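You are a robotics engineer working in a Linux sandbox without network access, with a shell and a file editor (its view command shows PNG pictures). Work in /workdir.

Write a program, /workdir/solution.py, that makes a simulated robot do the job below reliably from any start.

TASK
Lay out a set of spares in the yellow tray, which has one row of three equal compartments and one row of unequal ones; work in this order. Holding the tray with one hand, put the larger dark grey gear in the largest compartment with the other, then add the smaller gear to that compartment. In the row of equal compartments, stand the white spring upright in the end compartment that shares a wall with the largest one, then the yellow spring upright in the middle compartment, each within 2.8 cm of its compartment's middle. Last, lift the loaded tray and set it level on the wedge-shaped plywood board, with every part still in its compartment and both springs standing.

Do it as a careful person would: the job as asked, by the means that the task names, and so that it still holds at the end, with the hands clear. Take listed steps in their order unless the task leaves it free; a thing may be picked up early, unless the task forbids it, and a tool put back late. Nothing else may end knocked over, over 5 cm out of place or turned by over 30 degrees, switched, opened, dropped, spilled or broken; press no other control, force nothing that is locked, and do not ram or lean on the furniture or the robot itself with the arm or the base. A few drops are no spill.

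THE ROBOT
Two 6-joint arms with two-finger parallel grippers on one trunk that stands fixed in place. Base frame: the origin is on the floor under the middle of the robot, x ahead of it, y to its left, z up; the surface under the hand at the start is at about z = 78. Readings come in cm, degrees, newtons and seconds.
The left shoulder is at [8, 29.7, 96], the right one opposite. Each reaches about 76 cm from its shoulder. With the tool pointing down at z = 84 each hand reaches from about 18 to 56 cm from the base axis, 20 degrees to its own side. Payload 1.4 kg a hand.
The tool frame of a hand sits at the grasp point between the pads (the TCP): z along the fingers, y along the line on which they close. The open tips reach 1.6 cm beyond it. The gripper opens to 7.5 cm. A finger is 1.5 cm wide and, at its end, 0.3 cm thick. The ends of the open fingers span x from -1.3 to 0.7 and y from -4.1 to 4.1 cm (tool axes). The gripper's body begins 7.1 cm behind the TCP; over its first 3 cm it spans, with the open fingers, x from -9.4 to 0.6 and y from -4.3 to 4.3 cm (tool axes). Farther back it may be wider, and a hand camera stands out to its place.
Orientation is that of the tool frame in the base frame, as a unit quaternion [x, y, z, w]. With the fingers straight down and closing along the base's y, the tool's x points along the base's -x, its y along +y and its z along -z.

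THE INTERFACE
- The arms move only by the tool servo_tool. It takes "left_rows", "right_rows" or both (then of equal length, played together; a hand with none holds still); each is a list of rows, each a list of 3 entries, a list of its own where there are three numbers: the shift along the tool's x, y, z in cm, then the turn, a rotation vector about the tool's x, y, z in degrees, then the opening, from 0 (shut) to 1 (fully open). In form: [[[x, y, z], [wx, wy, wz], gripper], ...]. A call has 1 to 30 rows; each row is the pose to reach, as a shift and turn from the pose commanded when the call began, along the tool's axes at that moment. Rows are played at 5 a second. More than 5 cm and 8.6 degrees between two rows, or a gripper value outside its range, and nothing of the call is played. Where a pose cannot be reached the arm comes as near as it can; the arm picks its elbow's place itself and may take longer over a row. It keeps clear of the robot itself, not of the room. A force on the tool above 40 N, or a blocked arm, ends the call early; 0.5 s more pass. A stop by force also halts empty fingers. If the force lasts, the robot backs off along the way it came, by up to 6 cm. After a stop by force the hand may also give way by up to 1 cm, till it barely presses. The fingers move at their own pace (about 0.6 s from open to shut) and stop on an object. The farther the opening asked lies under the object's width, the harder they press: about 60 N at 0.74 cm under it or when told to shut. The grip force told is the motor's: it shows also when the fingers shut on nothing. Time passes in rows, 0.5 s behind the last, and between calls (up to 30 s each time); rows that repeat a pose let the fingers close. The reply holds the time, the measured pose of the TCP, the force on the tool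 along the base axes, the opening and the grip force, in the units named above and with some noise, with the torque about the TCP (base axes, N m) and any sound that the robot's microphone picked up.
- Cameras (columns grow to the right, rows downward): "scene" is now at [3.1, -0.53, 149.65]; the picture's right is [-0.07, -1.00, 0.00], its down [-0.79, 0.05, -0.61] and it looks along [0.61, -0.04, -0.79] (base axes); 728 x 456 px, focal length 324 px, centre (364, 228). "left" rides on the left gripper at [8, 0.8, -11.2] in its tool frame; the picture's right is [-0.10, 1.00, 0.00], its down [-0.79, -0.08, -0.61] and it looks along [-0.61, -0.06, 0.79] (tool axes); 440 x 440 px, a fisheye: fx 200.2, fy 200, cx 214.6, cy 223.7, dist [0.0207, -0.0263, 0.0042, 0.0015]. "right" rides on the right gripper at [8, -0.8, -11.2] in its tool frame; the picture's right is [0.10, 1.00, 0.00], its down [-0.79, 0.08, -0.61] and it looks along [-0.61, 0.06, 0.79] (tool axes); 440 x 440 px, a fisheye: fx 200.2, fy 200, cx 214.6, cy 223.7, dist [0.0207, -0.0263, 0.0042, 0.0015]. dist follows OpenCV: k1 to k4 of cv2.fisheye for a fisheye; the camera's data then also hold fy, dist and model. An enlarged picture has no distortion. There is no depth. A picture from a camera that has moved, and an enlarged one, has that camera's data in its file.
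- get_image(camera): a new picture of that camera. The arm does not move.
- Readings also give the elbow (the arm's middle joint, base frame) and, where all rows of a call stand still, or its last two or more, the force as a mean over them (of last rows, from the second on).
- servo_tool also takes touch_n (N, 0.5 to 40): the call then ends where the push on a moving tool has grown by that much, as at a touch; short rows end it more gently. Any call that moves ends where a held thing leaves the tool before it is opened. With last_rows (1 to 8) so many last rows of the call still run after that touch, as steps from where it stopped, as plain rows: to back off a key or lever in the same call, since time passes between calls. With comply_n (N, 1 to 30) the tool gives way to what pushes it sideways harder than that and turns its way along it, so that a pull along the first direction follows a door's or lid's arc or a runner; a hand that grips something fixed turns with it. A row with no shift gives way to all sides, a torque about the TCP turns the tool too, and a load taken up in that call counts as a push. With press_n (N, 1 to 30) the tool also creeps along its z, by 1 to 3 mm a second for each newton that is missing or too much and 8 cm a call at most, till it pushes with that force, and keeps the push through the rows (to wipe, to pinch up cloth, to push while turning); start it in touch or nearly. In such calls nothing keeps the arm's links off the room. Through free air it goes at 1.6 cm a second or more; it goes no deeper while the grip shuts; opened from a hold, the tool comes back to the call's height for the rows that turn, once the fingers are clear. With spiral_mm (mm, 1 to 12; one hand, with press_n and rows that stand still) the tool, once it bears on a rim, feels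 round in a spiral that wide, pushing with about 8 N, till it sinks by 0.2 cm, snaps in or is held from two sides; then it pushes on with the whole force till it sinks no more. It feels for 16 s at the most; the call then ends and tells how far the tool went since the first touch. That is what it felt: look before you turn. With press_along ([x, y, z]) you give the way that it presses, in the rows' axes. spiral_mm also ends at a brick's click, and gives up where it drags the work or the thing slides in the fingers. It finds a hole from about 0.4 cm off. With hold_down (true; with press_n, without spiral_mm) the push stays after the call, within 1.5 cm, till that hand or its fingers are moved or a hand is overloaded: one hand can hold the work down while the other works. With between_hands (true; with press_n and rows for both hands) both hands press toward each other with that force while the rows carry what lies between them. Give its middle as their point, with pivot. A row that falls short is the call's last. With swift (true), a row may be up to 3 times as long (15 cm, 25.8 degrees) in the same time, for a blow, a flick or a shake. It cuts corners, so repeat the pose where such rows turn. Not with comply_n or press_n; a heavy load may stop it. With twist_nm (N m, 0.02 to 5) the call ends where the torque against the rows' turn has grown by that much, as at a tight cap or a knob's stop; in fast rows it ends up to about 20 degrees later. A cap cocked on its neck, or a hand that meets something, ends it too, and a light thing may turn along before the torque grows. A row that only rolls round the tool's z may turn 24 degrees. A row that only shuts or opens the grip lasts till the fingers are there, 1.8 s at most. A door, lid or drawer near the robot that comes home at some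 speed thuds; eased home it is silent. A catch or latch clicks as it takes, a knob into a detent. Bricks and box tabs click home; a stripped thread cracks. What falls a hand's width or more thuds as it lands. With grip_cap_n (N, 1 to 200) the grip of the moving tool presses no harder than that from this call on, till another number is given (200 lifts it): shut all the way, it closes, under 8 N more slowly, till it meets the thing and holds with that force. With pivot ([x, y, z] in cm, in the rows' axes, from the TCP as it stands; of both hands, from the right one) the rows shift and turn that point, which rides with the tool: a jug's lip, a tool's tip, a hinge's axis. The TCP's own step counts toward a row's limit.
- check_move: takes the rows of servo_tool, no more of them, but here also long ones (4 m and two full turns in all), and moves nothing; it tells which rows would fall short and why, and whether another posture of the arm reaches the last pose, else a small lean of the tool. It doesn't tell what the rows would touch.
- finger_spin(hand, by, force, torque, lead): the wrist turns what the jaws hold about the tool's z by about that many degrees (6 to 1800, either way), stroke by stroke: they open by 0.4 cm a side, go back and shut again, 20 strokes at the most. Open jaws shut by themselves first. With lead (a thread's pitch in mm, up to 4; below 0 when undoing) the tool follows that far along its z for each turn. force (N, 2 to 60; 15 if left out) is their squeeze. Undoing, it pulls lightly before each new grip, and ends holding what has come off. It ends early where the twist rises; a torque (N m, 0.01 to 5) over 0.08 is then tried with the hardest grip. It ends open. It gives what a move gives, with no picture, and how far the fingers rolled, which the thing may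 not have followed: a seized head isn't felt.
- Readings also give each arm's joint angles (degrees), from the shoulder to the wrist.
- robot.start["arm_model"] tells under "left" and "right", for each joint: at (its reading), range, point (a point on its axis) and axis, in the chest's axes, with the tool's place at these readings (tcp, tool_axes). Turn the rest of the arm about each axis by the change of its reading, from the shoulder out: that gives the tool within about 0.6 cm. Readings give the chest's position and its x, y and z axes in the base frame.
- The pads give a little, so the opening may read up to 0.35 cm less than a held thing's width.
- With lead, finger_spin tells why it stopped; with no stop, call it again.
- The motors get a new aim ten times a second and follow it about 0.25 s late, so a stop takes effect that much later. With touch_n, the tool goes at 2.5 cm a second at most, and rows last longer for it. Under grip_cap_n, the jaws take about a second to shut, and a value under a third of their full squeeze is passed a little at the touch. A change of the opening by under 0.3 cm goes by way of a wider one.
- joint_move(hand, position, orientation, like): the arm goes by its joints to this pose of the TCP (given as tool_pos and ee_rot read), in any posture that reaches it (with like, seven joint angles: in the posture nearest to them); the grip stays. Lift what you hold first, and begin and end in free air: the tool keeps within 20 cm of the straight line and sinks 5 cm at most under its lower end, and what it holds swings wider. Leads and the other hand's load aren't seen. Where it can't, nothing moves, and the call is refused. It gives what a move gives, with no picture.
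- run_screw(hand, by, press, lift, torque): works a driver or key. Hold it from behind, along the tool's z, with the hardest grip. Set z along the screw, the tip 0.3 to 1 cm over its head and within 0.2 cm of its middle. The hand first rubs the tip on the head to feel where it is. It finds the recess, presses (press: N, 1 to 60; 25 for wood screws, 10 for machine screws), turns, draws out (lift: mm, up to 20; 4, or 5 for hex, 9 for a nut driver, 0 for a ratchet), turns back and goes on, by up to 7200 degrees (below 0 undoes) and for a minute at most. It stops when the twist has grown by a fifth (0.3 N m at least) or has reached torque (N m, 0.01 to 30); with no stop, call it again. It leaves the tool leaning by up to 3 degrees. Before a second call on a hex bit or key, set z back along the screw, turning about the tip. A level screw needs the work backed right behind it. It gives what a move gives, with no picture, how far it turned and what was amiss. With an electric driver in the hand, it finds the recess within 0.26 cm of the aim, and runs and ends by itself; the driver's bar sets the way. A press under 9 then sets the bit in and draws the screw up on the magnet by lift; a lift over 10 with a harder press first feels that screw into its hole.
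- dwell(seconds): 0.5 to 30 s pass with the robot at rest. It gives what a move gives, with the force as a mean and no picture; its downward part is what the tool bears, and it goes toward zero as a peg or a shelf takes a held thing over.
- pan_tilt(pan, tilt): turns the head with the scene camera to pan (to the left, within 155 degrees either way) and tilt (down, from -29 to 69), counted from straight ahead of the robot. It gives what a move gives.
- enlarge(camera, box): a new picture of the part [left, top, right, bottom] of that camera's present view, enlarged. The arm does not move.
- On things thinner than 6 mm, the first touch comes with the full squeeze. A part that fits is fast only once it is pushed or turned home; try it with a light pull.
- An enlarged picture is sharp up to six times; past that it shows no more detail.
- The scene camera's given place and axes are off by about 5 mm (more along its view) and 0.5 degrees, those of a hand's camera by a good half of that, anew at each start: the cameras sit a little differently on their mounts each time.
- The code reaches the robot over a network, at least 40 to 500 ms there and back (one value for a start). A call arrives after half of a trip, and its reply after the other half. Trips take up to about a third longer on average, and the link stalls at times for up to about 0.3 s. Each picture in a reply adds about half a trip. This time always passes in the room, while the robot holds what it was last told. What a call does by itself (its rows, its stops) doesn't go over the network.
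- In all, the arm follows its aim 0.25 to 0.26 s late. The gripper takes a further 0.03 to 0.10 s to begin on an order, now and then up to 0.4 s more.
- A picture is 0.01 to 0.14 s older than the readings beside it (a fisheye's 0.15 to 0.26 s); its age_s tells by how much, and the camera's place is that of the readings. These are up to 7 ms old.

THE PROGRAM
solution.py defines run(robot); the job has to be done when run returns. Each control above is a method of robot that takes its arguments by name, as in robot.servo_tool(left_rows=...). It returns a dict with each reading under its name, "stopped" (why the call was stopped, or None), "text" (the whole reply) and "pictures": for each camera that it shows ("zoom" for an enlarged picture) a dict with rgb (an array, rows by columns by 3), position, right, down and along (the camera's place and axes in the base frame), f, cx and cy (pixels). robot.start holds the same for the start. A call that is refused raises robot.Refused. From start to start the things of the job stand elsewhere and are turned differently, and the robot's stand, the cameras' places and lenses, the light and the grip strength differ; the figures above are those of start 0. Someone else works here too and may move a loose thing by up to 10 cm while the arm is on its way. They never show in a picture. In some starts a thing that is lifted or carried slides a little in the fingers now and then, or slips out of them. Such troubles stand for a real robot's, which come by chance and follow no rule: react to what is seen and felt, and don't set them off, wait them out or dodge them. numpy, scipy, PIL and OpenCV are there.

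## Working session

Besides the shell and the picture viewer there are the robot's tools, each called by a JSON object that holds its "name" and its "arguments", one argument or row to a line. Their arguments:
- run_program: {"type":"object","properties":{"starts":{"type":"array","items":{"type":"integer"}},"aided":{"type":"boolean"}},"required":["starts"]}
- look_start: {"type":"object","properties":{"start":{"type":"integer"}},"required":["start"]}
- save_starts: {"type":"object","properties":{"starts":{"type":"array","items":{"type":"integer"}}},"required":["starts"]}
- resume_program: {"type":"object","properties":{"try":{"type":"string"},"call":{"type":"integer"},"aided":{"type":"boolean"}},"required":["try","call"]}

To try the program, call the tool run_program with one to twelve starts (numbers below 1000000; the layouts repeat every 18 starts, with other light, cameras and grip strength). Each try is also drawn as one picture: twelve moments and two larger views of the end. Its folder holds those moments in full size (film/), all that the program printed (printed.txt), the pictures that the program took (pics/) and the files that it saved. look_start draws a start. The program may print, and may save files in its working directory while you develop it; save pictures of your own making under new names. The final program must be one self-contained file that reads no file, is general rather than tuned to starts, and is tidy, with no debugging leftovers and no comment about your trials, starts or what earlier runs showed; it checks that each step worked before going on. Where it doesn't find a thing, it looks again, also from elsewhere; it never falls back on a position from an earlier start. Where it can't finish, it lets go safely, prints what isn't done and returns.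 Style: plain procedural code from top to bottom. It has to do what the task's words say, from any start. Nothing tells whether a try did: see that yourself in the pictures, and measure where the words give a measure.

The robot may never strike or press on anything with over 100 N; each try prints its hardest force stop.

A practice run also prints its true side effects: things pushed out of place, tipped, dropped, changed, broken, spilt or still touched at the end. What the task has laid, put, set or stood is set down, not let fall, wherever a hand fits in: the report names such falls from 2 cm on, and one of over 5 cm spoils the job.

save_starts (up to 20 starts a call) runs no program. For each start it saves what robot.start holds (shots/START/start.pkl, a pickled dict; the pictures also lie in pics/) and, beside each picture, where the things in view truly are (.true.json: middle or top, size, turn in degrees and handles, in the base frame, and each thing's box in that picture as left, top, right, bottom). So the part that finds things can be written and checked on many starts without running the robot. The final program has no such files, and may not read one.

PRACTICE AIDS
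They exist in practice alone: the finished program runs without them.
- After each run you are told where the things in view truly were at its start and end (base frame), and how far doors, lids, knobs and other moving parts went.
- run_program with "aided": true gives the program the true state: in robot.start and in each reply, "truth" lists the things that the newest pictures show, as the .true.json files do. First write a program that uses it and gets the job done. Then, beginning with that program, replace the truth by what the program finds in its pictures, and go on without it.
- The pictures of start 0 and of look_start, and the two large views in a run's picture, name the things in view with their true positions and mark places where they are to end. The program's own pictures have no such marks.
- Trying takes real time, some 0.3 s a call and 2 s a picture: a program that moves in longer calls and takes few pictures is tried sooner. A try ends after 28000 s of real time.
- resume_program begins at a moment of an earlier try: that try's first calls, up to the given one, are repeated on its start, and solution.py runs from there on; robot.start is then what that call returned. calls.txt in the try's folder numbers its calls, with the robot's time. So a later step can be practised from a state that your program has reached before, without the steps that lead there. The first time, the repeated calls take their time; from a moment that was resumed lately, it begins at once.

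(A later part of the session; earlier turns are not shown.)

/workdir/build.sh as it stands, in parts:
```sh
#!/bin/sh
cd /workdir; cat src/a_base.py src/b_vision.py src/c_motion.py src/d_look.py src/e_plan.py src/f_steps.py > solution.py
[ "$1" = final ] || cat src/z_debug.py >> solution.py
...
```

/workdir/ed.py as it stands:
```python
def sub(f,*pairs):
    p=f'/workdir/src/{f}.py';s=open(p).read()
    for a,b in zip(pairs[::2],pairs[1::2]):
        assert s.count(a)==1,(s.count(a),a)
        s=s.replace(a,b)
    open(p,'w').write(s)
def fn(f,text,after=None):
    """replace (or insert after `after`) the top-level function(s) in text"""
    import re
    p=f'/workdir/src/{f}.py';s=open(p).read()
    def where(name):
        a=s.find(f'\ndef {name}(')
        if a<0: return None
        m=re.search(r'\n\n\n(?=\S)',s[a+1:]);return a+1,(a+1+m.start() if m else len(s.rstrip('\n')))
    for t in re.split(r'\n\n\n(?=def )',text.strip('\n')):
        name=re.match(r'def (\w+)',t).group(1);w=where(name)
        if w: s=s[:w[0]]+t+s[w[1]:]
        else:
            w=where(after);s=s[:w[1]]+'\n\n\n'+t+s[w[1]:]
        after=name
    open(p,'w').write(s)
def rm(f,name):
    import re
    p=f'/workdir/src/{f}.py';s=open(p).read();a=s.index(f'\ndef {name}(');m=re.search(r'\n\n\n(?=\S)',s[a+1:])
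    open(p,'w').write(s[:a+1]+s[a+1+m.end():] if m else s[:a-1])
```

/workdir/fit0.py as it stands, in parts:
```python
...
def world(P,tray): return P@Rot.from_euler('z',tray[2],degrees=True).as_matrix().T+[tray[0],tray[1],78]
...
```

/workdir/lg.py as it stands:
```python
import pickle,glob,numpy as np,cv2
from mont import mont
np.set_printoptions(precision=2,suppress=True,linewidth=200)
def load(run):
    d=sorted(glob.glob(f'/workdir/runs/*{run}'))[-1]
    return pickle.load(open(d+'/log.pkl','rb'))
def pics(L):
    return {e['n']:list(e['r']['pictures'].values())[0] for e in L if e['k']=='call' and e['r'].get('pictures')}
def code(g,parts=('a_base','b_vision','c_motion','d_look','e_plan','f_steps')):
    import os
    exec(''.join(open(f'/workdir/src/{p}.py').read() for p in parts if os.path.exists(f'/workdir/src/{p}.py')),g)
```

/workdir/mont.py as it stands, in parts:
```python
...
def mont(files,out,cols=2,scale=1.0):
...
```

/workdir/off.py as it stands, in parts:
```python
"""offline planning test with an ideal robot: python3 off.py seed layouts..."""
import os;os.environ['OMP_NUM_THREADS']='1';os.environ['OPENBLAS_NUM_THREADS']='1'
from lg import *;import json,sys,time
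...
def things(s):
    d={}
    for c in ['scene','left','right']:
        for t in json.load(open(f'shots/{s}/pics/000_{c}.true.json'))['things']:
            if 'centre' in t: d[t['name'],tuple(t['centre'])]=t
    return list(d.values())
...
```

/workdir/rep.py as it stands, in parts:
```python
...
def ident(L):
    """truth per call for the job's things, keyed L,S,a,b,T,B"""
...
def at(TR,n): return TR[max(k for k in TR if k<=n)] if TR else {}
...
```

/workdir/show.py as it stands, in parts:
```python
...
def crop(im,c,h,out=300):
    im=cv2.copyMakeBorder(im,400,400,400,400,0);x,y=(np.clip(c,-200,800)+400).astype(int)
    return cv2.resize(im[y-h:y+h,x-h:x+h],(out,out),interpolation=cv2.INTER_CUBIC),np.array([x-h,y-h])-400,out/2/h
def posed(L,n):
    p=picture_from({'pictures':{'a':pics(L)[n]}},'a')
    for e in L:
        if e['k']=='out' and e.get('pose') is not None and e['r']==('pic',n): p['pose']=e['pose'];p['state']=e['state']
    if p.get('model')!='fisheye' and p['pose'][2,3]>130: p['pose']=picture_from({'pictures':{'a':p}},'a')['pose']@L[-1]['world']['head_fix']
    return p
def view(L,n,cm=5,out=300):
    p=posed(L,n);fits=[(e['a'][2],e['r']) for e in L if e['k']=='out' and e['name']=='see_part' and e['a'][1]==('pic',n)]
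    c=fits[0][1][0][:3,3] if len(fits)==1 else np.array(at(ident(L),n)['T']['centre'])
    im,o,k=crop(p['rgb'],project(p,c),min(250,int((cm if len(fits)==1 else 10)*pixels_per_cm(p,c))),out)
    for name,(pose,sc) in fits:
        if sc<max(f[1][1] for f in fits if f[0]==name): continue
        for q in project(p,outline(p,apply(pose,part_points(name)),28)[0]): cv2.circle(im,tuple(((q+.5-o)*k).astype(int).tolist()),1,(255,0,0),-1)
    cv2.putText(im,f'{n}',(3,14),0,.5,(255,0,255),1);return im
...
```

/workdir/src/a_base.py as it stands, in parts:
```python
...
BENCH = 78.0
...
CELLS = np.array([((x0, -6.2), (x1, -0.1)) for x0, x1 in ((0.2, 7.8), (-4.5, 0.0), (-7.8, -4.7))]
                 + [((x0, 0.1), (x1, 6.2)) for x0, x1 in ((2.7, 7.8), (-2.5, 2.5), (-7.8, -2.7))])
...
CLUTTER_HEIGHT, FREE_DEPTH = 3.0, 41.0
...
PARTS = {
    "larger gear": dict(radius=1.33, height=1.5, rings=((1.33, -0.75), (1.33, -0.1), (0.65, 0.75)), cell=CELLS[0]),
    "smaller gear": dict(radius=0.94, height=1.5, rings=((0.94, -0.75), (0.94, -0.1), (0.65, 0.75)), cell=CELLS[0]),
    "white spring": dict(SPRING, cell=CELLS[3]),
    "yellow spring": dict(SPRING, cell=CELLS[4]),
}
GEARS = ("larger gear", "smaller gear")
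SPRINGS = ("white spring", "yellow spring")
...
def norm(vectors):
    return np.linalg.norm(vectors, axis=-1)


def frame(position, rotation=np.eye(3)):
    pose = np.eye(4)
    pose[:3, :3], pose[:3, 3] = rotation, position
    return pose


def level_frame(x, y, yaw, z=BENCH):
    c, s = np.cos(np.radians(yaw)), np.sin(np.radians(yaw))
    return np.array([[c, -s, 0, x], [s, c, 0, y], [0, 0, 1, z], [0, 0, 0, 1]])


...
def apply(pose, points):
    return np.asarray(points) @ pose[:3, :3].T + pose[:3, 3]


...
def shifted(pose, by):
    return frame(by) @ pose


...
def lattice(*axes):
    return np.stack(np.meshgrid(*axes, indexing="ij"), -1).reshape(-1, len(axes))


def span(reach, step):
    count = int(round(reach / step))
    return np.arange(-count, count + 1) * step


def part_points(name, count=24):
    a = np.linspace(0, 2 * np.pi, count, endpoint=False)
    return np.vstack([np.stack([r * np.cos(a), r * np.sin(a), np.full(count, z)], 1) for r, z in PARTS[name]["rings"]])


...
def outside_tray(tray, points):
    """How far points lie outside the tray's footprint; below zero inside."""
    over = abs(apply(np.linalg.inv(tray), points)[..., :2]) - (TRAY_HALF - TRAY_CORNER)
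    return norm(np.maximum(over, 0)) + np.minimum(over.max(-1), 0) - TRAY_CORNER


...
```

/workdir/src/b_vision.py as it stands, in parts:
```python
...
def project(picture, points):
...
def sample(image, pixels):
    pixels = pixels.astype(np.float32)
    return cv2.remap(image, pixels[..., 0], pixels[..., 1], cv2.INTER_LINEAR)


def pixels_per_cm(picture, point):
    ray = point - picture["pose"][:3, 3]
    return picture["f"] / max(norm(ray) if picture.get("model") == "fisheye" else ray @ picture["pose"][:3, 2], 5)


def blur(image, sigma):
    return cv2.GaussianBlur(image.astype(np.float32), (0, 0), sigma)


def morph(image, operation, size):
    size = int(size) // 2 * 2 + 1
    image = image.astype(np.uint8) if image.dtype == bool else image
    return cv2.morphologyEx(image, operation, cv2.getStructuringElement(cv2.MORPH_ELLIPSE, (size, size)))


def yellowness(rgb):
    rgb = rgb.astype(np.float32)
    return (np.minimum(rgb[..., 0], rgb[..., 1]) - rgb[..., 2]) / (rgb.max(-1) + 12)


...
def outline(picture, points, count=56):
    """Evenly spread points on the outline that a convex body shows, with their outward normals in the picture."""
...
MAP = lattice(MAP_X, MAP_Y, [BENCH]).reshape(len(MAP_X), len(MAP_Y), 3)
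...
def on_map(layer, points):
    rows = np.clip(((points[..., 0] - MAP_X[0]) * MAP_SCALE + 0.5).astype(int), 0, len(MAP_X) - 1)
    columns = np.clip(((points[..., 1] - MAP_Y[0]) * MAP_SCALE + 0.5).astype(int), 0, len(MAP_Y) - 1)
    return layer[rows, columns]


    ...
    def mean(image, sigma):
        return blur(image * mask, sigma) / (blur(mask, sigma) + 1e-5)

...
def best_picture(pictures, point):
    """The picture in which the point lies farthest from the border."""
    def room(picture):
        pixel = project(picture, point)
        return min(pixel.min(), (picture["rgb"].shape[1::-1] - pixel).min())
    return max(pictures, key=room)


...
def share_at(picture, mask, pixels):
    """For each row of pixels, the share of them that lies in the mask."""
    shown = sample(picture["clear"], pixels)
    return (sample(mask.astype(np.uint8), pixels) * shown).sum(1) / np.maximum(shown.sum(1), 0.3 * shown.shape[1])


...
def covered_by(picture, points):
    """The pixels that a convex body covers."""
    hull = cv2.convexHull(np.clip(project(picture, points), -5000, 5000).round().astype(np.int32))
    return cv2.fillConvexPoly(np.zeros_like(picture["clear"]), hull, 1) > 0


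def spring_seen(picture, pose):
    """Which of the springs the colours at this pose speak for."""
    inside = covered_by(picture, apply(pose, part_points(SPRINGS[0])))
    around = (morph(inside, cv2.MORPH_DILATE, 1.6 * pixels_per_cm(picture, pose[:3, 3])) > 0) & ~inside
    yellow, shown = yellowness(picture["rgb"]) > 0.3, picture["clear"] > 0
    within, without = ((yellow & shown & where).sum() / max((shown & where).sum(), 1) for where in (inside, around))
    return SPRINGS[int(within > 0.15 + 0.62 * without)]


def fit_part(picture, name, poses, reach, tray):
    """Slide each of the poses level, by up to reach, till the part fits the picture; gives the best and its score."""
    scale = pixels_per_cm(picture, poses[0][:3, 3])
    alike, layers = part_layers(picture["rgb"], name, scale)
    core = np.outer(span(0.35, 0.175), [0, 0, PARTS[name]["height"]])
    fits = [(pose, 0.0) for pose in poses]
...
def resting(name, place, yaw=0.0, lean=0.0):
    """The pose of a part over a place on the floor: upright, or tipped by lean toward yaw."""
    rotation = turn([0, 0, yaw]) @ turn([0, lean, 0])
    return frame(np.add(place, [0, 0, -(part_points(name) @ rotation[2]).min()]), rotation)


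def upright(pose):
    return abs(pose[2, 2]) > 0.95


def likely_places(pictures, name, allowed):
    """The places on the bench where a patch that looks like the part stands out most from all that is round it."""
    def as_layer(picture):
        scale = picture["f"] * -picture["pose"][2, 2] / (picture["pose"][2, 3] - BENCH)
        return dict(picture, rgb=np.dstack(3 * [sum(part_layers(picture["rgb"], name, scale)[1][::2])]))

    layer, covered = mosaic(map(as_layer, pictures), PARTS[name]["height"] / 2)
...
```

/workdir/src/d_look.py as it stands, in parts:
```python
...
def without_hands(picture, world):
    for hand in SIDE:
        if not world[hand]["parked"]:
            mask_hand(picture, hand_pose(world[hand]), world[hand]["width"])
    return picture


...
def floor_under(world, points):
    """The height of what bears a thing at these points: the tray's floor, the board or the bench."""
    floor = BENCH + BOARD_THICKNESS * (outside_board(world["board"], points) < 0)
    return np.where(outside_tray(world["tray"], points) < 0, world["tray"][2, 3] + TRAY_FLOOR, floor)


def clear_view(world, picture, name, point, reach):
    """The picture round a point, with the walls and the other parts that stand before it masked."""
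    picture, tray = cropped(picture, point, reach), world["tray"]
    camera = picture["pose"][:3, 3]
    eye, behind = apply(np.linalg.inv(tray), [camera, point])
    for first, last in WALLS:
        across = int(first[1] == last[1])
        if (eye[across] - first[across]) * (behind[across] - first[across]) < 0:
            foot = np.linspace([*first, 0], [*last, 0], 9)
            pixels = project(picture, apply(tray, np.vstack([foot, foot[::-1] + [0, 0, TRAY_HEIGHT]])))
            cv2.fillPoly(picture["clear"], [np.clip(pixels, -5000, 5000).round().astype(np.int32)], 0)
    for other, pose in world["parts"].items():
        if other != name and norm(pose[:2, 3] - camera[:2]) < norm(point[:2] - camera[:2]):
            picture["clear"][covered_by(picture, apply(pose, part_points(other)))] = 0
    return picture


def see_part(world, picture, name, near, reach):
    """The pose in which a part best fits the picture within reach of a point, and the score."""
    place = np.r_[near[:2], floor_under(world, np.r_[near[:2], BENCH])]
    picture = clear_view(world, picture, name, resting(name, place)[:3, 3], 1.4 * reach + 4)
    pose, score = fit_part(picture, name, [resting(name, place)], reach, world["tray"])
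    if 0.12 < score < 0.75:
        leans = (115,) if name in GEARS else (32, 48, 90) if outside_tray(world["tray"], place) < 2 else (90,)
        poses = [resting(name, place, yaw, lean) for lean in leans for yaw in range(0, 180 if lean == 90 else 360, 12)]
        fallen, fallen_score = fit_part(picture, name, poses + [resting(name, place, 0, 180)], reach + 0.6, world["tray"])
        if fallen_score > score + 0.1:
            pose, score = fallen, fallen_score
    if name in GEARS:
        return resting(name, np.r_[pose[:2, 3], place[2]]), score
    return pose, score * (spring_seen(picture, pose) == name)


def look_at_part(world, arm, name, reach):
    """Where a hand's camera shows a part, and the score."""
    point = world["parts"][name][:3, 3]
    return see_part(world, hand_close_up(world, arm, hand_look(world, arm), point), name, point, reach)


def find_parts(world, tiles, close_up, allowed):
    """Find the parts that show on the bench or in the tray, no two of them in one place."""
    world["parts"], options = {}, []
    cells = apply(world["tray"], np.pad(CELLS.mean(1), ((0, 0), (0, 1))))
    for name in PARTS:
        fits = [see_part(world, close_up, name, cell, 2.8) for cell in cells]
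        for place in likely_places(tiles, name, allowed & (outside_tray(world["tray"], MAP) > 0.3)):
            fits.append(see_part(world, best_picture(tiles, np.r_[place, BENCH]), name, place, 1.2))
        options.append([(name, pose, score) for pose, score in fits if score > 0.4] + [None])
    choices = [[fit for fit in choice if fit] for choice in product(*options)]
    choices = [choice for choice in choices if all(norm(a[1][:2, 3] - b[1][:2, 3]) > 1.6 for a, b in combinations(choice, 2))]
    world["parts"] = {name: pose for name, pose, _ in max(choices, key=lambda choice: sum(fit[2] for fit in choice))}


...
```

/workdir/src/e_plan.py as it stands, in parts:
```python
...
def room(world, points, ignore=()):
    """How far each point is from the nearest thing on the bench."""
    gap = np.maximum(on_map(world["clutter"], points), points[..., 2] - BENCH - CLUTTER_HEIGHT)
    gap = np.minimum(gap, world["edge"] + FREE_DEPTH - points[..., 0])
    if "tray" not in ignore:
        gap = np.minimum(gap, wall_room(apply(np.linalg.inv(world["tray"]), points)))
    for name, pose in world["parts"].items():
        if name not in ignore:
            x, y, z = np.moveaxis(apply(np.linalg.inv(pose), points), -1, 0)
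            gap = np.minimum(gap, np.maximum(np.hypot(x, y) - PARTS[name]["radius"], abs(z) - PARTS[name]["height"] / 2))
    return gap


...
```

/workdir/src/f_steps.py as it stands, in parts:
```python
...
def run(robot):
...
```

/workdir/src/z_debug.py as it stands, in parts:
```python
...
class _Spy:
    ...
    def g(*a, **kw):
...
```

```bash
cd /workdir; python3 rep.py 010; cat > sv.py <<'E'
"""survey errors: for each survey, distance of each found part to the truth"""
from rep import *
def offset(L,TR):
    e=next(e for e in L if e['k']=='out' and e['name']=='survey');t=at(TR,e['n'])
    return e['state']['tray']@np.linalg.inv(level_frame(*t['T']['centre'][:2],t['T']['yaw']))
if __name__=='__main__':
  for r in sys.argv[1:]:
    L=load(r);TR=ident(L);off=offset(L,TR)
    for e in L:
        if e['k']=='out' and e['name']=='survey':
            t=at(TR,e['n']);o=[]
            for n in PARTS:
                if n not in e['state']['parts']: o.append(n[0].upper()+'-');continue
                p=e['state']['parts'][n];k=min('LSab',key=lambda k:norm(apply(off,t[k]['centre'])[:2]-p[:2,3]));d=norm(apply(off,t[k]['centre'])[:2]-p[:2,3])
                o.append(f"{n[0].upper()}={k}:{d:.1f}"+('' if upright(p) else 'F')+(f"{p[:2,3]}" if d>1 else ''))
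            print(r,e['n'],*o)
E
python3 sv.py 010_start{1,2,4,5,6,7}
```

```text
1 | Tr@18 72 49 w0.11 49 76 79 59 Lr@35 85 81 w2.57 > 95 Hr@53 88 54 w0.23 34 Ll@61 95 86 w2.57 !72:the left hand was stopped: stopped in row 7 (left hand): the held thing left the tool; the commanded p | Hr@82 83 77 w0.23 66 Ll@92 94 86 w2.57 > 75 82 Sl@114 66 88 w1.78 > 65 71 Wl@139 81 78 w2.27 > 75 88 Yl@162 100 100 w2.29 > 90 63 Tr@183 84 59 w0.23 36 68 57 73 | | |
   => L(2.9,-4.5) S(4.9,-3.2) a(4.8,2.8) b(-0.3,3.0) T(0.6,0.5,z2.3,t0)
2 | Tr@18 69 46 w0.14 43 62 noreg 60 70 Lr@37 0 !40:the larger gear is no longer as it was') | Lr@46 78 84 w2.55 > 95 Hr@68 88 noreg 67 w0.21 noreg 59 Ll@77 90 88 w2.59 > 40 51 Sl@96 85 72 w1.78 > 43 36 Wl@119 80 72 w1.99 > 85 83 Yr@144 100 95 w2.20 > 88 72 Tr@169 68 65 w0.21 50 56 51 65 | Tr@193 69 51 w0.21 34 55 55 61 !215:neither hand can take the smaller gear') | !221:neither hand can take the white spring') | !225:neither hand can take the white spring')
   => L(5.2,-3.0) S(1.9,-3.1) a(5.3,3.1) b(0.3,3.1) T(-5.6,47.8,z1.5,t0)
4 | !18:neither hand can take the larger gear') | !24:neither hand can take the larger gear') | !28:neither hand can take the larger gear') | !32:neither hand can take the larger gear') | !36:neither hand can take the larger gear')
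   => L(-15.8,-4.3) S(17.9,15.1) a(13.3,-8.6) b(21.2,1.8) T(21.0,-32.7,z1.5,t0)
5 | Tl@18 56 51 w0.10 51 68 73 84 Lr@42 43 37 w1.58 > noreg 37 Hr@64 40 79 w0.23 69 Ll@73 39 27 w0.02 !82:the fingers missed the larger gear') | Lr@94 97 94 w2.56 > 80 Hr@116 58 41 w0.23 34 Ll@124 81 83 w2.53 > 75 86 Sl@146 89 73 w1.77 > 56 66 Wl@169 84 81 w2.05 !183:the left hand was stopped: stopped in row 6 (left hand): the held thing left the tool; the commanded p | Wl@191 88 85 w2.19 > 53 0 !216:the white spring does not show where it was set') | Hr@222 63 40 w0.23 46 Sl@232 62 60 w0.00 !242:the fingers missed the smaller gear') | Hr@254 65 49 w0.23 32 Sl@264 37 35 w0.00 !275:the fingers missed the smaller gear')
   => L(2.6,-4.5) S(5.0,-3.0) a(4.3,3.2) b(29.7,-3.3) T(18.2,-27.2,z1.5,t0)
6 | Tl@19 91 86 w0.13 88 85 88 91 Hr@41 66 82 w0.23 37 Ll@53 97 77 w2.55 > 49 noreg 89 Sl@74 93 79 w1.77 > !85:there is no room to set the smaller gear down') > !85:there is no room to set the smaller gear down') > !85:there is no room to set the smaller gear down') > !85:there is no room to set the smaller gear down') > !85:there is no room to set the smaller gear down') > !85:there is no room to set the smaller gear down')
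   => L(3.0,-4.6) S(42.1,-11.3,t1) a(25.8,-21.9) b(28.4,-16.5) T(-10.2,-22.7,z1.7,t0)
7 | Tl@18 77 51 w0.11 51 79 71 79 Hr@42 83 79 w0.22 noreg 82 Ll@54 88 83 w2.58 !65:the left hand was stopped: stopped in row 7 (left hand): the held thing left the tool; the commanded p | Hr@75 76 52 w0.22 35 Ll@85 0 !89:the larger gear is no longer as it was') | Hr@99 76 51 w0.22 34 Ll@108 97 84 w2.58 > 37 79 Sl@129 85 89 w1.76 > 49 46 Wl@154 87 81 w1.99 > 76 83 Yl@179 100 93 w2.02 > 85 75 Tr@201 81 30 w0.22 28 64 65 70 |
   => L(2.7,-1.5) S(5.0,-2.6) a(5.1,3.4) b(-0.1,3.5) T(0.6,-0.0,z2.3,t0)
010_start1 8 L=L:0.1 S=S:0.0 W=a:0.0 Y=b:0.1
010_start1 82 L=L:1.0[43.04  5.75] S=S:0.0 W=a:0.1 Y=b:0.1
010_start1 212 L=L:0.2 S- W=a:0.2 Y=b:0.2
010_start1 216 L=L:0.2 S- W=a:0.2 Y=b:0.3
010_start1 220 L=L:0.2 S- W=a:0.1 Y=b:0.3
010_start2 8 L=L:0.1 S=S:0.1 W=a:0.1 Y=b:0.0
010_start2 46 L=L:0.1 S=S:0.0 W=a:0.1 Y=b:0.0
010_start2 193 L=L:0.2 S=a:16.6[ 69.95 -61.2 ] W=a:1.5[ 63.09 -47.55] Y=b:0.1
010_start2 221 L=L:0.2 S=S:0.1 W=a:0.8F Y=b:0.1
010_start2 225 L=L:0.2 S=S:0.1 W=a:0.8F Y=b:0.1
010_start4 8 L=L:62.8[ 69.45 -55.05] S=S:0.2 W=a:0.1 Y=b:0.1
010_start4 24 L=L:62.9[ 69.57 -55.09] S=S:0.2 W=a:0.1 Y=b:0.1
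010_start4 28 L=L:62.9[ 69.49 -55.13] S=S:0.2 W=a:0.0 Y=b:0.1
010_start4 32 L=L:62.8[ 69.41 -55.09] S=S:0.2 W=a:0.1 Y=b:0.2
010_start4 36 L=L:62.8[ 69.45 -55.05] S=S:0.2 W=a:0.1 Y=b:0.2
010_start5 8 L=L:62.7[ 50.28 -77.44] S=S:0.3 W=a:0.2 Y=b:0.3
010_start5 94 L=L:0.0 S=S:0.3 W=a:0.3F Y=b:0.4
010_start5 191 L=L:0.0 S=S:0.1 W=a:0.3F Y=b:0.3
010_start5 222 L=L:0.1 S=b:10.9[46.91 16.49] W=a:0.0 Y=b:0.4
010_start5 254 L=L:0.1 S=S:11.6[50.7  14.58] W=S:1.0F[53.27  2.25] Y=b:0.3
010_start6 9 L=L:1.2[36.96  6.  ] S=S:0.1 W=a:0.1 Y=b:0.1
010_start7 8 L=L:0.0 S=S:0.0 W=a:0.0 Y=b:0.0
010_start7 75 L=L:1.2[44.7  -1.83] S=S:0.0 W=a:0.0 Y=b:0.0
010_start7 99 L=L:1.0 S=S:0.0 W=a:0.0 Y=b:0.0
010_start7 230 L=L:0.1 S=S:0.1 W=a:0.2 Y=b:0.1
```

```bash
cd /workdir && mkdir -p ds && cat > mk.py <<'E'
"""cache perception cases of aided runs: python3 mk.py run..."""
from show import *
from sv import offset
for run_ in sys.argv[1:]:
    run_=os.path.basename(run_)
    L=load(run_);TR=ident(L);W=dict(L[-1]['world']);P=pics(L);off=offset(L,TR);seen=set();C=[];W.pop('mottle',0);W['clutter']=W['clutter'].astype(np.float32)
    e=next(e for e in L if e['k']=='out' and e['name']=='survey');t=at(TR,e['n'])
    ky=min('ab',key=lambda k:norm(apply(off,t[k]['centre'])-e['state']['parts'][SPRINGS[1]][:3,3]))
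    key=dict(zip(PARTS,['L','S','ab'.replace(ky,''),ky]))
    def true(k): return {n:(apply(off,at(TR,k)[key[n]]['centre']),at(TR,k)[key[n]]['tilt']) for n in PARTS}
    for i,e in enumerate(L):
        if e['k']=='in' and e['name']=='see_part':
            n=e['a'][1][1] if isinstance(e['a'][1],tuple) else e['a'][1][0][1]
            if P[n]['position'][2]<130:
                w=dict(W,**e['state']);p=without_hands(posed(L,n),w);p.pop('state',0)
                C.append(dict(kind='hand',tag=f"{run_[1:3]}/{run_[9:]}:{n}",w=w,p=p,name=e['a'][2],args=e['a'][3:],true=true(e['n'])))
        if e['k']=='in' and e['name']=='find_parts':
            sig=str([at(TR,e['n'])[k]['centre'] for k in 'LSab'])
            if sig in seen: continue
            seen.add(sig)
            C.append(dict(kind='survey',tag=f"{run_[1:3]}/{run_[9:]}:{e['n']}",w=dict(W,**e['state']),tiles=[posed(L,a[1]) for a in e['a'][1]],cl=posed(L,e['a'][2][1]),true=true(e['n'])))
    pickle.dump(C,open(f'ds/{run_}.pkl','wb'))
E
python3 mk.py runs/009_* runs/010_*; du -sh ds
cat > t5.py <<'E'
from show import *
ims=[]
for f in sorted(glob.glob('ds/*.pkl')):
    for c in pickle.load(open(f,'rb')):
        if c['tag'] in sys.argv[1:]:
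            p=c['cl'];m=c['w']['tray'][:3,3]+[0,0,2];ims.append(crop(p['rgb'],project(p,m),int(10*pixels_per_cm(p,m)),420)[0])
mont(ims,'v/a.png',3,1)
E
python3 t5.py 10/1:212 10/2:193 10/2:221 10/5:222 10/5:254 10/7:230
```

```text
269M	ds
```

View /workdir/v/a.png

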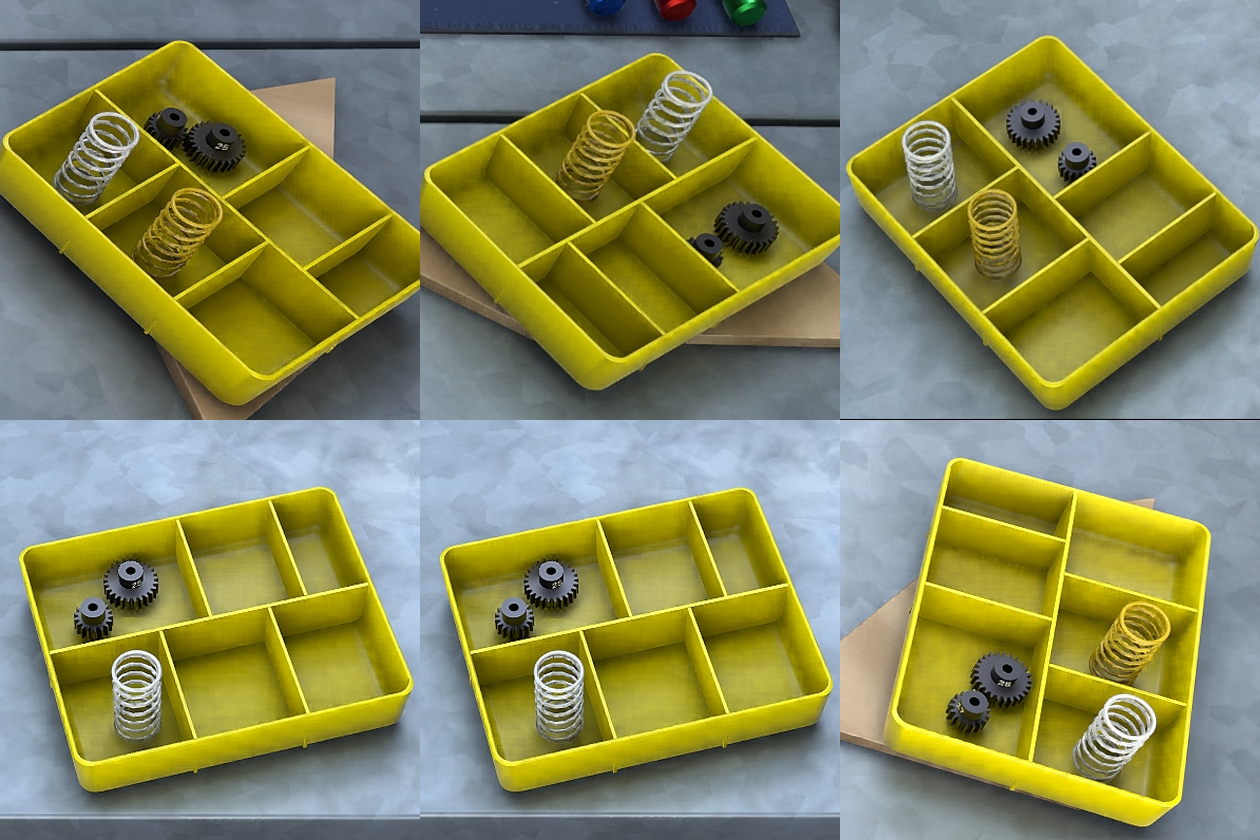

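```bash
cd /workdir && cat > e1.py <<'E'
from ed import *
fn('b_vision','''
def outline_scores(picture, layers, pixels, normals, gap, bridge=1):
    """For each row of pixels on an outline, the share of it across which one of the layers falls off outward.

    Breaks in the outline, as between teeth or coils, are bridged over so many points.
    """
    inner, outer = pixels - gap * normals, pixels + gap * normals
    within, without = (ndimage.maximum_filter1d([sample(layer, side) for layer in layers], bridge, mode="wrap")
                       for side in (inner, outer))
    shown = sample(picture["clear"], inner) * sample(picture["clear"], outer)
    return (np.tanh((within - without).max(0)) * shown).sum(1) / np.maximum(shown.sum(1), 0.4 * len(normals))


def part_layers(rgb, name, scale):
    """Where the picture looks like a gear's dark or a spring's coils, and layers that fall off at the part's outline."""
    rgb = blur(rgb, max(0.6, 0.025 * scale))
    red, green, blue = np.moveaxis(np.log(rgb + 15), -1, 0)
    yellow = np.clip(yellowness(rgb), 0, 0.6) / 0.2
    if name in GEARS:
        dark = (np.percentile(green, 70) - green) / 0.35
        return morph(dark > 1.9 + 0.7 * yellow, cv2.MORPH_CLOSE, 1.3 * scale) > 0, [dark, -yellow]
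    if name == "white spring":
        white = np.log(rgb.min(-1) * np.clip(1.3 - yellow / 1.5, 0, 1) + 60) / 0.2
        layers = [white, np.minimum(red - blue, 0.1) / 0.07]
    else:
        layers = [yellow, (red - green) / 0.045]
    stripes = np.max([morph(layer, cv2.MORPH_TOPHAT, 0.7 * scale) for layer in layers], 0)
    coils = morph(morph(stripes > 0.55, cv2.MORPH_CLOSE, 1.0 * scale), cv2.MORPH_OPEN, 0.7 * scale)
    return coils > 0, layers


def fit_part(picture, name, poses, reach, gaps):
    """Slide each of the poses level, by up to reach, till the part fits the picture; gives the best and its score.

    gaps tells how far points are from other things.
    """
    scale = pixels_per_cm(picture, poses[0][:3, 3])
    alike, layers = part_layers(picture["rgb"], name, scale)
    near = morph(alike, cv2.MORPH_DILATE, 0.8 * scale)
    core = np.outer(span(0.35, 0.175), [0, 0, PARTS[name]["height"]])
    fits = [(pose, 0.0) for pose in poses]
    for reach, step, gap in ((reach, 0.16, 0.18), (0.2, 0.04, 0.1)):
        soft = [blur(layer, 0.4 * gap * scale) for layer in layers]
        tried = [(poses[0], 0.0)]
        for pose, _ in fits:
            shifts = lattice(span(reach, step), span(reach, step), [0])[:, None]
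            shifts = shifts[sample(near, project(picture, pose[:3, 3] + shifts))[:, 0] > 0]
            shifts = shifts[(gaps(apply(pose, core) + shifts) > 0.45 * PARTS[name]["radius"]).all(1)]
            if not len(shifts):
                continue
            points, normals = outline(picture, apply(pose, part_points(name)), 96)
            pixels = project(picture, points + shifts)
            middle = pixels.mean(1, keepdims=True)
            inner = middle + (pixels - middle) * np.resize([0.25, 0.75, 0.55], len(points))[:, None]
            filled = share_at(picture, alike, inner) - 0.6 * share_at(picture, alike, pixels + 0.45 * scale * normals)
            scores = np.clip(filled / 0.8, 0, 1) * outline_scores(picture, soft, pixels, normals, max(gap * scale, 1.2), 5)
            tried.append((shifted(pose, shifts[scores.argmax(), 0]), float(scores.max())))
        fits = sorted(tried, key=lambda fit: -fit[1])[:4]
    return fits[0]
''')
fn('d_look','''
def see_part(world, picture, name, near, reach):
    """The pose in which a part best fits the picture within reach of a point, and the score."""
    def gaps(points):
        return room(world, points, [name, "clutter"])

    place = np.r_[near[:2], floor_under(world, np.r_[near[:2], BENCH])]
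    picture = clear_view(world, picture, name, resting(name, place)[:3, 3], 1.4 * reach + 4)
    pose, score = fit_part(picture, name, [resting(name, place)], reach, gaps)
    if 0.1 < score < 0.75:
        leans = (115,) if name in GEARS else (32, 48, 90) if outside_tray(world["tray"], place) < 2 else (90,)
        poses = [resting(name, place, yaw, lean) for lean in leans for yaw in range(0, 180 if lean == 90 else 360, 12)]
        fallen, fallen_score = fit_part(picture, name, poses + [resting(name, place, 0, 180)], reach + 0.6, gaps)
        if fallen_score - 0.12 > score:
            pose, score = fallen, fallen_score - 0.12
    if name in GEARS:
        return resting(name, np.r_[pose[:2, 3], place[2]]), score
    return pose, score * (spring_seen(picture, pose) == name)


def find_parts(world, tiles, close_up, allowed):
    """Find the parts that show on the bench or in the tray, the plainest first."""
    world["parts"], searches = {}, []
    for name in PARTS:
        searches += [(close_up, name, cell, 2.8) for cell in apply(world["tray"], np.pad(CELLS.mean(1), ((0, 0), (0, 1))))]
        for place in likely_places(tiles, name, allowed & (outside_tray(world["tray"], MAP) > 0.3)):
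            searches.append((best_picture(tiles, np.r_[place, BENCH]), name, place, 1.2))
    fits = [(*see_part(world, *search), search) for search in searches]
    while fits := [fit for fit in fits if fit[1] > 0.4]:
        pose, _, (_, name, _, _) = max(fits, key=lambda fit: fit[1])
        world["parts"][name] = pose
        fits = [(*see_part(world, *search), search) if norm(other[:3, 3] - pose[:3, 3]) < 4 else (other, score, search)
                for other, score, search in fits if search[1] != name]
''')
sub('d_look','''        if other != name and norm(pose[:2, 3] - camera[:2]) < norm(point[:2] - camera[:2]):
''','''        if other != name:
''')
sub('e_plan','''    gap = np.maximum(on_map(world["clutter"], points), points[..., 2] - BENCH - CLUTTER_HEIGHT)
    gap = np.minimum(gap, world["edge"] + FREE_DEPTH - points[..., 0])
''','''    gap = world["edge"] + FREE_DEPTH - points[..., 0]
    if "clutter" not in ignore:
        gap = np.minimum(gap, np.maximum(on_map(world["clutter"], points), points[..., 2] - BENCH - CLUTTER_HEIGHT))
''')
sub('b_vision','''        return dict(picture, rgb=np.dstack(3 * [sum(part_layers(picture["rgb"], name, scale)[1][::2])]))
''','''        return dict(picture, rgb=np.dstack(3 * [part_layers(picture["rgb"], name, scale)[0].astype(np.float32)]))
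''')
E
python3 e1.py; cat > tp.py <<'E'
"""perception harness on ds/*.pkl: python3 tp.py [s|h] [pattern]"""
import os;os.environ['OMP_NUM_THREADS']='1'
from rep import *
from show import crop
import time,collections,multiprocessing as mp
cv2.setNumThreads(0)
def snap(p,n,pose,sc,tag):
    c=pose[:3,3];im,o,k=crop((p['rgb']*(.75+.25*p['clear'][...,None])).astype(np.uint8),project(p,c),min(250,int(4*pixels_per_cm(p,c))),200)
    for q in project(p,outline(p,apply(pose,part_points(n)),28)[0]): cv2.circle(im,tuple(((q+.5-o)*k).astype(int).tolist()),1,(255,0,0),-1)
    cv2.putText(im,f'{tag} {n[0].upper()}{sc*100:.0f}',(3,14),0,.5,(255,0,255),1);return im
def right(c,n,pose,tol=.7):
    t,tilt=c['true'][n];return norm(pose[:2,3]-t[:2])<tol and (n in GEARS or upright(pose)==(not 15<tilt<165))
def one(f):
    R=[];IMS=[];S=[];rng=np.random.default_rng(0)
    for c in pickle.load(open(f,'rb')):
        if c['kind'][0] not in sys.argv[1]: continue
        w=c['w']
        if c['kind']=='hand':
            n=c['name'];p=c['p']
            if p.get('model')=='fisheye': continue
            pose,sc=see_part(w,p,n,*c['args']);there=norm(c['true'][n][0][:2]-c['args'][0][:2])<2;ok=right(c,n,pose)
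            if there and (sc<.55 or not ok) or not there and sc>.3: IMS.append(snap(p,n,pose,sc,c['tag']+('' if there else 'x')))
            R.append(('hand',n,bool(there),sc*(ok or not there)))
        else:
            fits=[];g=find_parts.__globals__;sp=g['see_part']
            def spy(w,p,n,*a): r=sp(w,p,n,*a);fits.append((n,*r,p));return r
            g['see_part']=spy;t0=time.time()
            find_parts(w,c['tiles'],c['cl'],(MAP[...,0]>w['edge']+.5)&(w['clutter']>.3)&(MAP[...,0]<w['edge']+31));g['see_part']=sp;S.append(time.time()-t0)
            for n in PARTS:
                ok=[f for f in fits if f[0]==n and right(c,n,f[1])];no=[f for f in fits if f[0]==n and not right(c,n,f[1],1.5)]
                good=n in w['parts'] and right(c,n,w['parts'][n]);a=max(ok,key=lambda f:f[2],default=None);b=max(no,key=lambda f:f[2])
                R+=[('head',n,True,a[2] if a else 0),('head',n,False,b[2])]
                if not good: print('WRONG',c['tag'],n)
                if b[2]>.5: IMS.append(snap(b[3],n,b[1],b[2],c['tag']+'x'))
                if a and a[2]<.6: IMS.append(snap(a[3],n,a[1],a[2],c['tag']))
                if not a: t=c['true'][n][0];IMS.append(snap(best_picture(c['tiles'],t),n,frame(t),0,c['tag']+'?'))
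    return R,IMS,S
if __name__=='__main__':
    with mp.Pool(2) as P: out=P.map(one,sorted(glob.glob(f"ds/{sys.argv[2] if len(sys.argv)>2 else ''}*.pkl")),1)
    R,IMS,S=(sum((o[i] for o in out),[]) for i in range(3))
    for k in sorted({r[:2] for r in R}):
        print(*k,'true',*[f'{s*100:.0f}' for s in sorted(r[3] for r in R if r[:3]==(*k,True))[:8]],'| false',*[f'{s*100:.0f}' for s in sorted((r[3] for r in R if r[:3]==(*k,False)),reverse=True)[:8]])
    if S: print('cpu',np.mean(S).round(1),np.max(S).round(1))
    print(len(IMS),'pictures')
    if IMS: mont(IMS[:24],'v/a.png',6,1)
E
time python3 tp.py sh
```

```text
hand larger gear true 31 82 85 86 89 90 91 92 | false 51 51 44 36 18 0 0
hand smaller gear true 0 0 73 74 79 84 85 89 | false 67 65 43 41
hand white spring true 0 84 85 85 86 89 91 92 | false
hand yellow spring true 36 50 60 74 75 100 100 100 | false
head larger gear true 77 82 82 83 83 84 85 86 | false 67 66 65 61 58 57 56 55
head smaller gear true 78 79 79 86 89 90 91 92 | false 83 82 81 80 74 74 72 71
head white spring true 72 73 86 86 86 88 88 89 | false 88 88 88 88 88 87 84 77
head yellow spring true 66 68 70 71 73 98 98 98 | false 55 33 32 22 20 19 19 19
cpu 3.6 5.6
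74 pictures
real	0m59.838s
user	1m53.697s
sys	0m3.459s
```

View /workdir/v/a.png

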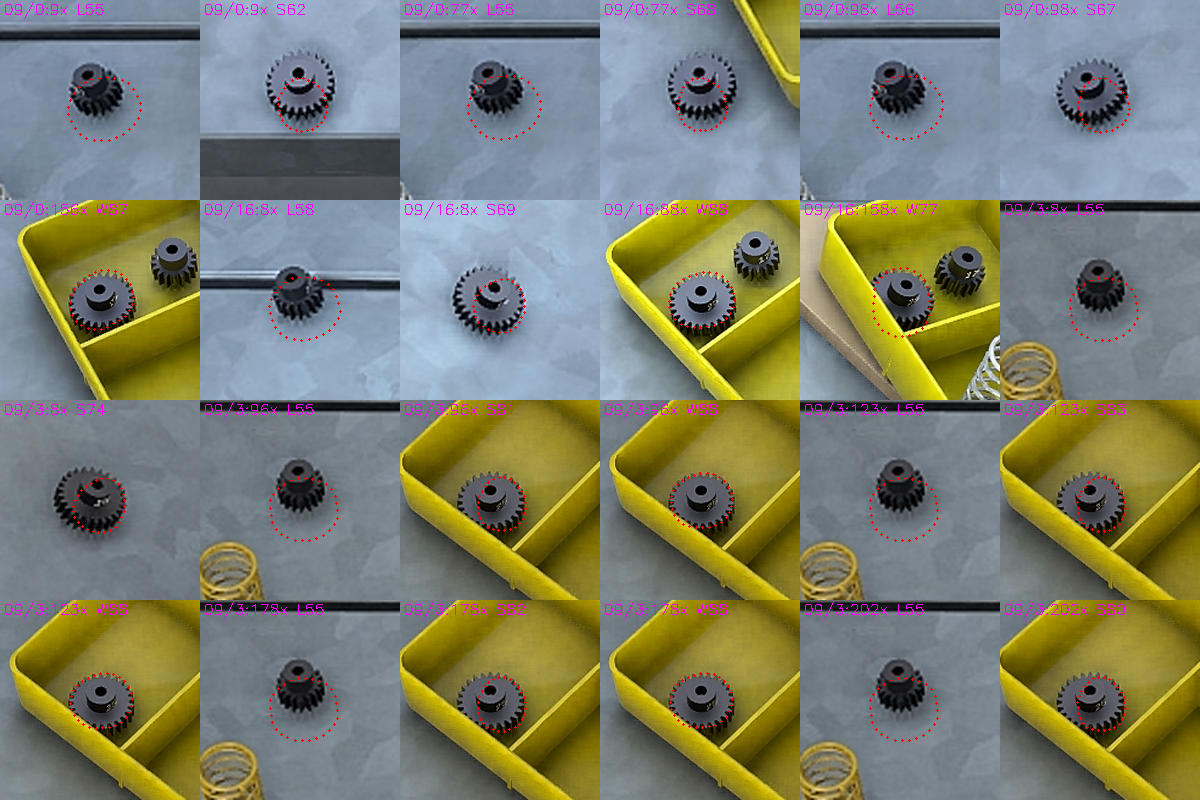

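```bash
cd /workdir && cat > t6.py <<'E'
from rep import *
import collections
R=collections.defaultdict(list)
for f in sorted(glob.glob('ds/*.pkl')):
    for c in pickle.load(open(f,'rb')):
        for n in PARTS if c['kind']=='survey' else [c['name']]:
            t=c['true'][n][0];w=c['w'];intray=outside_tray(w['tray'],t)<0
            if c['kind']=='hand':
                p=c['p']
                if p.get('model')=='fisheye' or norm(t[:2]-c['args'][0][:2])>2: continue
            else: p=c['cl'] if intray else best_picture(c['tiles'],t);w=dict(w,parts={})
            p=clear_view(w,p,n,t,5.5);ins=covered_by(p,t+part_points(n)*.9)&(p['clear']>0)
            if ins.sum()<20: print('hidden',c['tag'],n);continue
            rgb=p['rgb'].astype(float);ref=np.percentile(rgb[...,0],70);x=rgb[ins]
            R[n,c['kind'],bool(intray)].append([np.percentile(x.min(-1),85)/ref,np.percentile(x[:,0],15)/ref,np.percentile(np.log((x[:,0]+15)/(x[:,1]+15)),75)-np.median(np.log((rgb[...,0]+15)/(rgb[...,1]+15))[p['clear']>0]),np.percentile(yellowness(x),25),np.percentile(yellowness(x),75)])
for k in sorted(R): print(*k,len(R[k]),np.min(R[k],0),np.max(R[k],0))
E
python3 t6.py
```

```text
larger gear hand False 23 [ 0.32  0.06  0.07 -0.25 -0.21] [ 0.74  0.14  0.11 -0.1  -0.02]
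larger gear hand True 5 [ 0.17  0.11 -0.02  0.04  0.37] [0.56 0.26 0.   0.2  0.56]
larger gear survey False 16 [ 0.63  0.01  0.05 -0.24 -0.2 ] [ 0.88  0.16  0.08 -0.08 -0.04]
larger gear survey True 14 [ 0.38  0.06 -0.07 -0.2  -0.11] [ 0.8   0.16 -0.01  0.03  0.27]
smaller gear hand False 10 [ 0.27  0.06  0.06 -0.22 -0.15] [ 0.79  0.14  0.11 -0.15 -0.05]
smaller gear hand True 4 [ 0.25  0.12  0.   -0.13  0.49] [0.73 0.24 0.1  0.22 0.62]
smaller gear survey False 20 [ 0.51  0.02  0.05 -0.29 -0.22] [ 0.74  0.11  0.08 -0.13 -0.07]
smaller gear survey True 10 [ 0.41  0.08 -0.05 -0.17  0.17] [ 0.84  0.2   0.02 -0.03  0.52]
white spring hand False 10 [ 1.05  0.62  0.06 -0.23 -0.08] [ 1.31  0.8   0.08 -0.13  0.01]
white spring hand True 4 [ 0.95  0.66  0.01 -0.01  0.43] [1.21 0.72 0.09 0.07 0.76]
white spring survey False 23 [ 0.96  0.49  0.03 -0.22 -0.16] [ 1.54  0.7   0.08 -0.03  0.04]
white spring survey True 7 [ 1.26  0.52 -0.01  0.    0.28] [1.33 0.76 0.05 0.09 0.58]
yellow spring hand False 6 [ 0.9   0.56  0.23 -0.12  0.49] [1.   0.82 0.24 0.08 0.54]
yellow spring hand True 3 [0.4  0.68 0.07 0.48 0.65] [0.44 0.69 0.08 0.53 0.75]
yellow spring survey False 25 [0.82 0.57 0.2  0.14 0.38] [1.02 0.75 0.23 0.28 0.47]
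yellow spring survey True 5 [0.37 0.55 0.08 0.42 0.61] [0.53 0.61 0.09 0.56 0.74]
```

```bash
cd /workdir && cat > e1.py <<'E'
from ed import *
fn('b_vision','''
def spring_seen(picture, pose):
    """Which of the springs the colours at this pose speak for, or None."""
    rgb, shown = picture["rgb"], picture["clear"] > 0
    inside = covered_by(picture, apply(pose, part_points(SPRINGS[0])))
    around = (morph(inside, cv2.MORPH_DILATE, 1.6 * pixels_per_cm(picture, pose[:3, 3])) > 0) & ~inside
    inside, around = rgb[inside & shown], rgb[around & shown]
    if not len(inside) or not len(around):
        return None
    if (yellowness(inside) > 0.3).mean() > 0.15 + 0.62 * (yellowness(around) > 0.3).mean():
        return "yellow spring"
    lightness = np.percentile(inside.min(-1), 85) + np.percentile(inside[:, 0], 15)
    return "white spring" if lightness > 1.2 * np.percentile(rgb[..., 0], 70) else None
''')
sub('b_vision','''            inner = middle + (pixels - middle) * np.resize([0.25, 0.75, 0.55], len(points))[:, None]
            filled = share_at(picture, alike, inner) - 0.6 * share_at(picture, alike, pixels + 0.45 * scale * normals)
''','''            inner = middle + (pixels - middle) * np.resize([0.35, 0.85, 0.65], len(points))[:, None]
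            filled = share_at(picture, alike, inner) - 0.8 * share_at(picture, alike, pixels + 0.3 * scale * normals)
''','np.clip(filled / 0.8, 0, 1)','np.clip(1.3 * filled - 0.15, 0, 1)')
sub('d_look','''    while fits := [fit for fit in fits if fit[1] > 0.4]:
''','''    while any(score > 0.4 for _, score, _ in fits):
''')
E
python3 e1.py;python3 tp.py sh
```

```text
hand larger gear true 15 57 71 80 85 85 85 87 | false 45 43 37 23 10 0 0
hand smaller gear true 0 0 42 50 75 79 79 81 | false 65 45 32 28
hand white spring true 0 75 76 77 85 86 87 91 | false
hand yellow spring true 8 11 23 64 75 94 100 100 | false
head larger gear true 63 65 70 72 73 75 75 75 | false 64 58 53 52 48 48 48 47
head smaller gear true 71 71 76 79 86 88 89 89 | false 75 73 72 69 68 68 67 66
head white spring true 72 73 86 86 86 88 88 89 | false 60 26 23 21 19 17 16 16
head yellow spring true 61 66 68 69 73 98 98 98 | false 55 18 17 15 14 13 12 11
cpu 3.2 5.5
43 pictures
```

View /workdir/v/a.png

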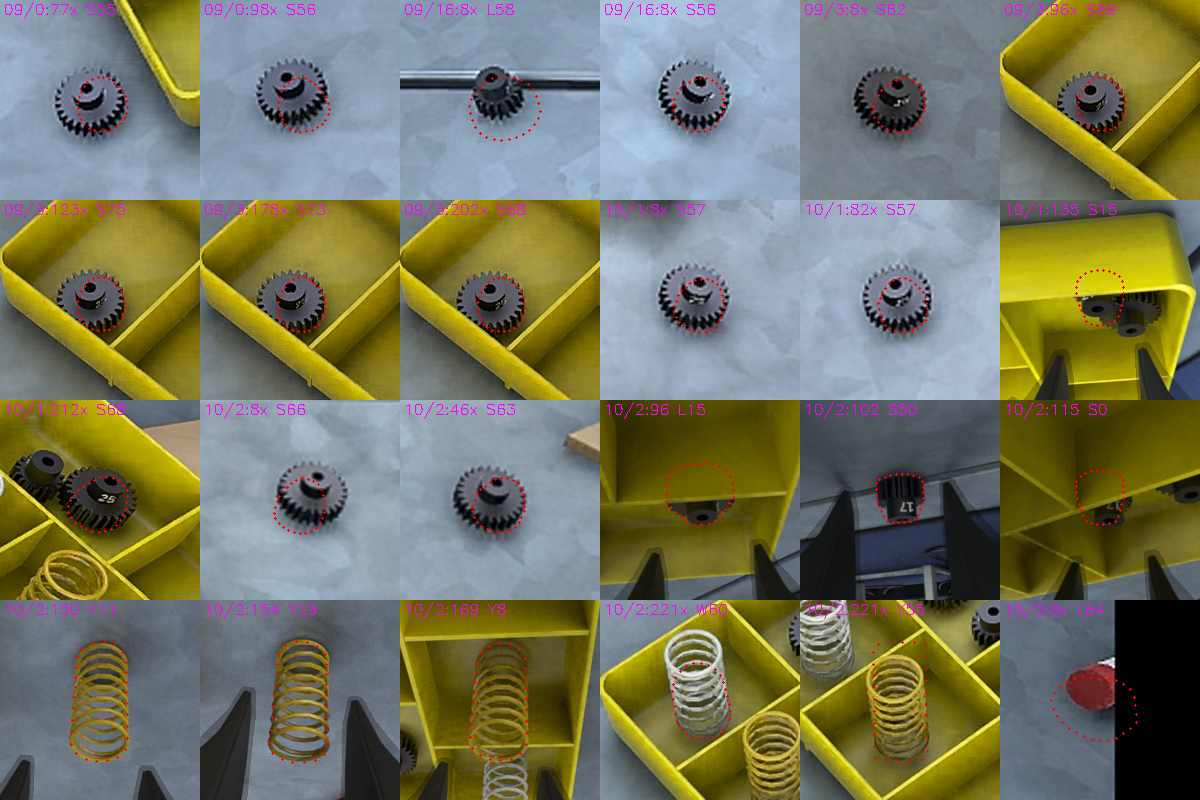

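```bash
cd /workdir && cat > dbg.py <<'E'
"""python3 dbg.py tag,N ... : layers of a part case"""
from tp import *
cols=[]
want=[a.split(',') for a in sys.argv[1:]]
for tag,k in want:
    r,s=tag.split(':')[0].split('/')
    for c in pickle.load(open(f'ds/0{r}_start{s}.pkl','rb')):
        if c['tag']!=tag: continue
        n=next(n for n in PARTS if n[0]==k.lower());t=c['true'][n][0];w=c['w'];intray=outside_tray(w['tray'],t)<0
        if c['kind']=='hand': p=c['p']
        else: p=c['cl'] if intray else best_picture(c['tiles'],t);w=dict(w,parts={})
        p=clear_view(w,p,n,t,5.5);sc=pixels_per_cm(p,t);al,ls=part_layers(p['rgb'],n,sc)
        g=lambda x:crop(np.ascontiguousarray(x),project(p,t),int(3.2*sc),150)[0]
        cols.append([g(p['rgb']),g(np.dstack([al*255,al*255,(1-p['clear'])*160]).astype(np.uint8))]+[g(np.dstack(3*[np.clip(100+40*(l-np.median(l)),0,255)]).astype(np.uint8)) for l in ls[:2]]);break
mont([c[i] for i in range(4) for c in cols],'v/a.png',len(cols),1)
E
python3 dbg.py 09/0:77,L 09/3:123,L 10/2:8,L 09/16:8,S 10/2:150,Y 10/2:169,Y 10/2:221,W 10/2:221,Y
```

```text
(no output)
```

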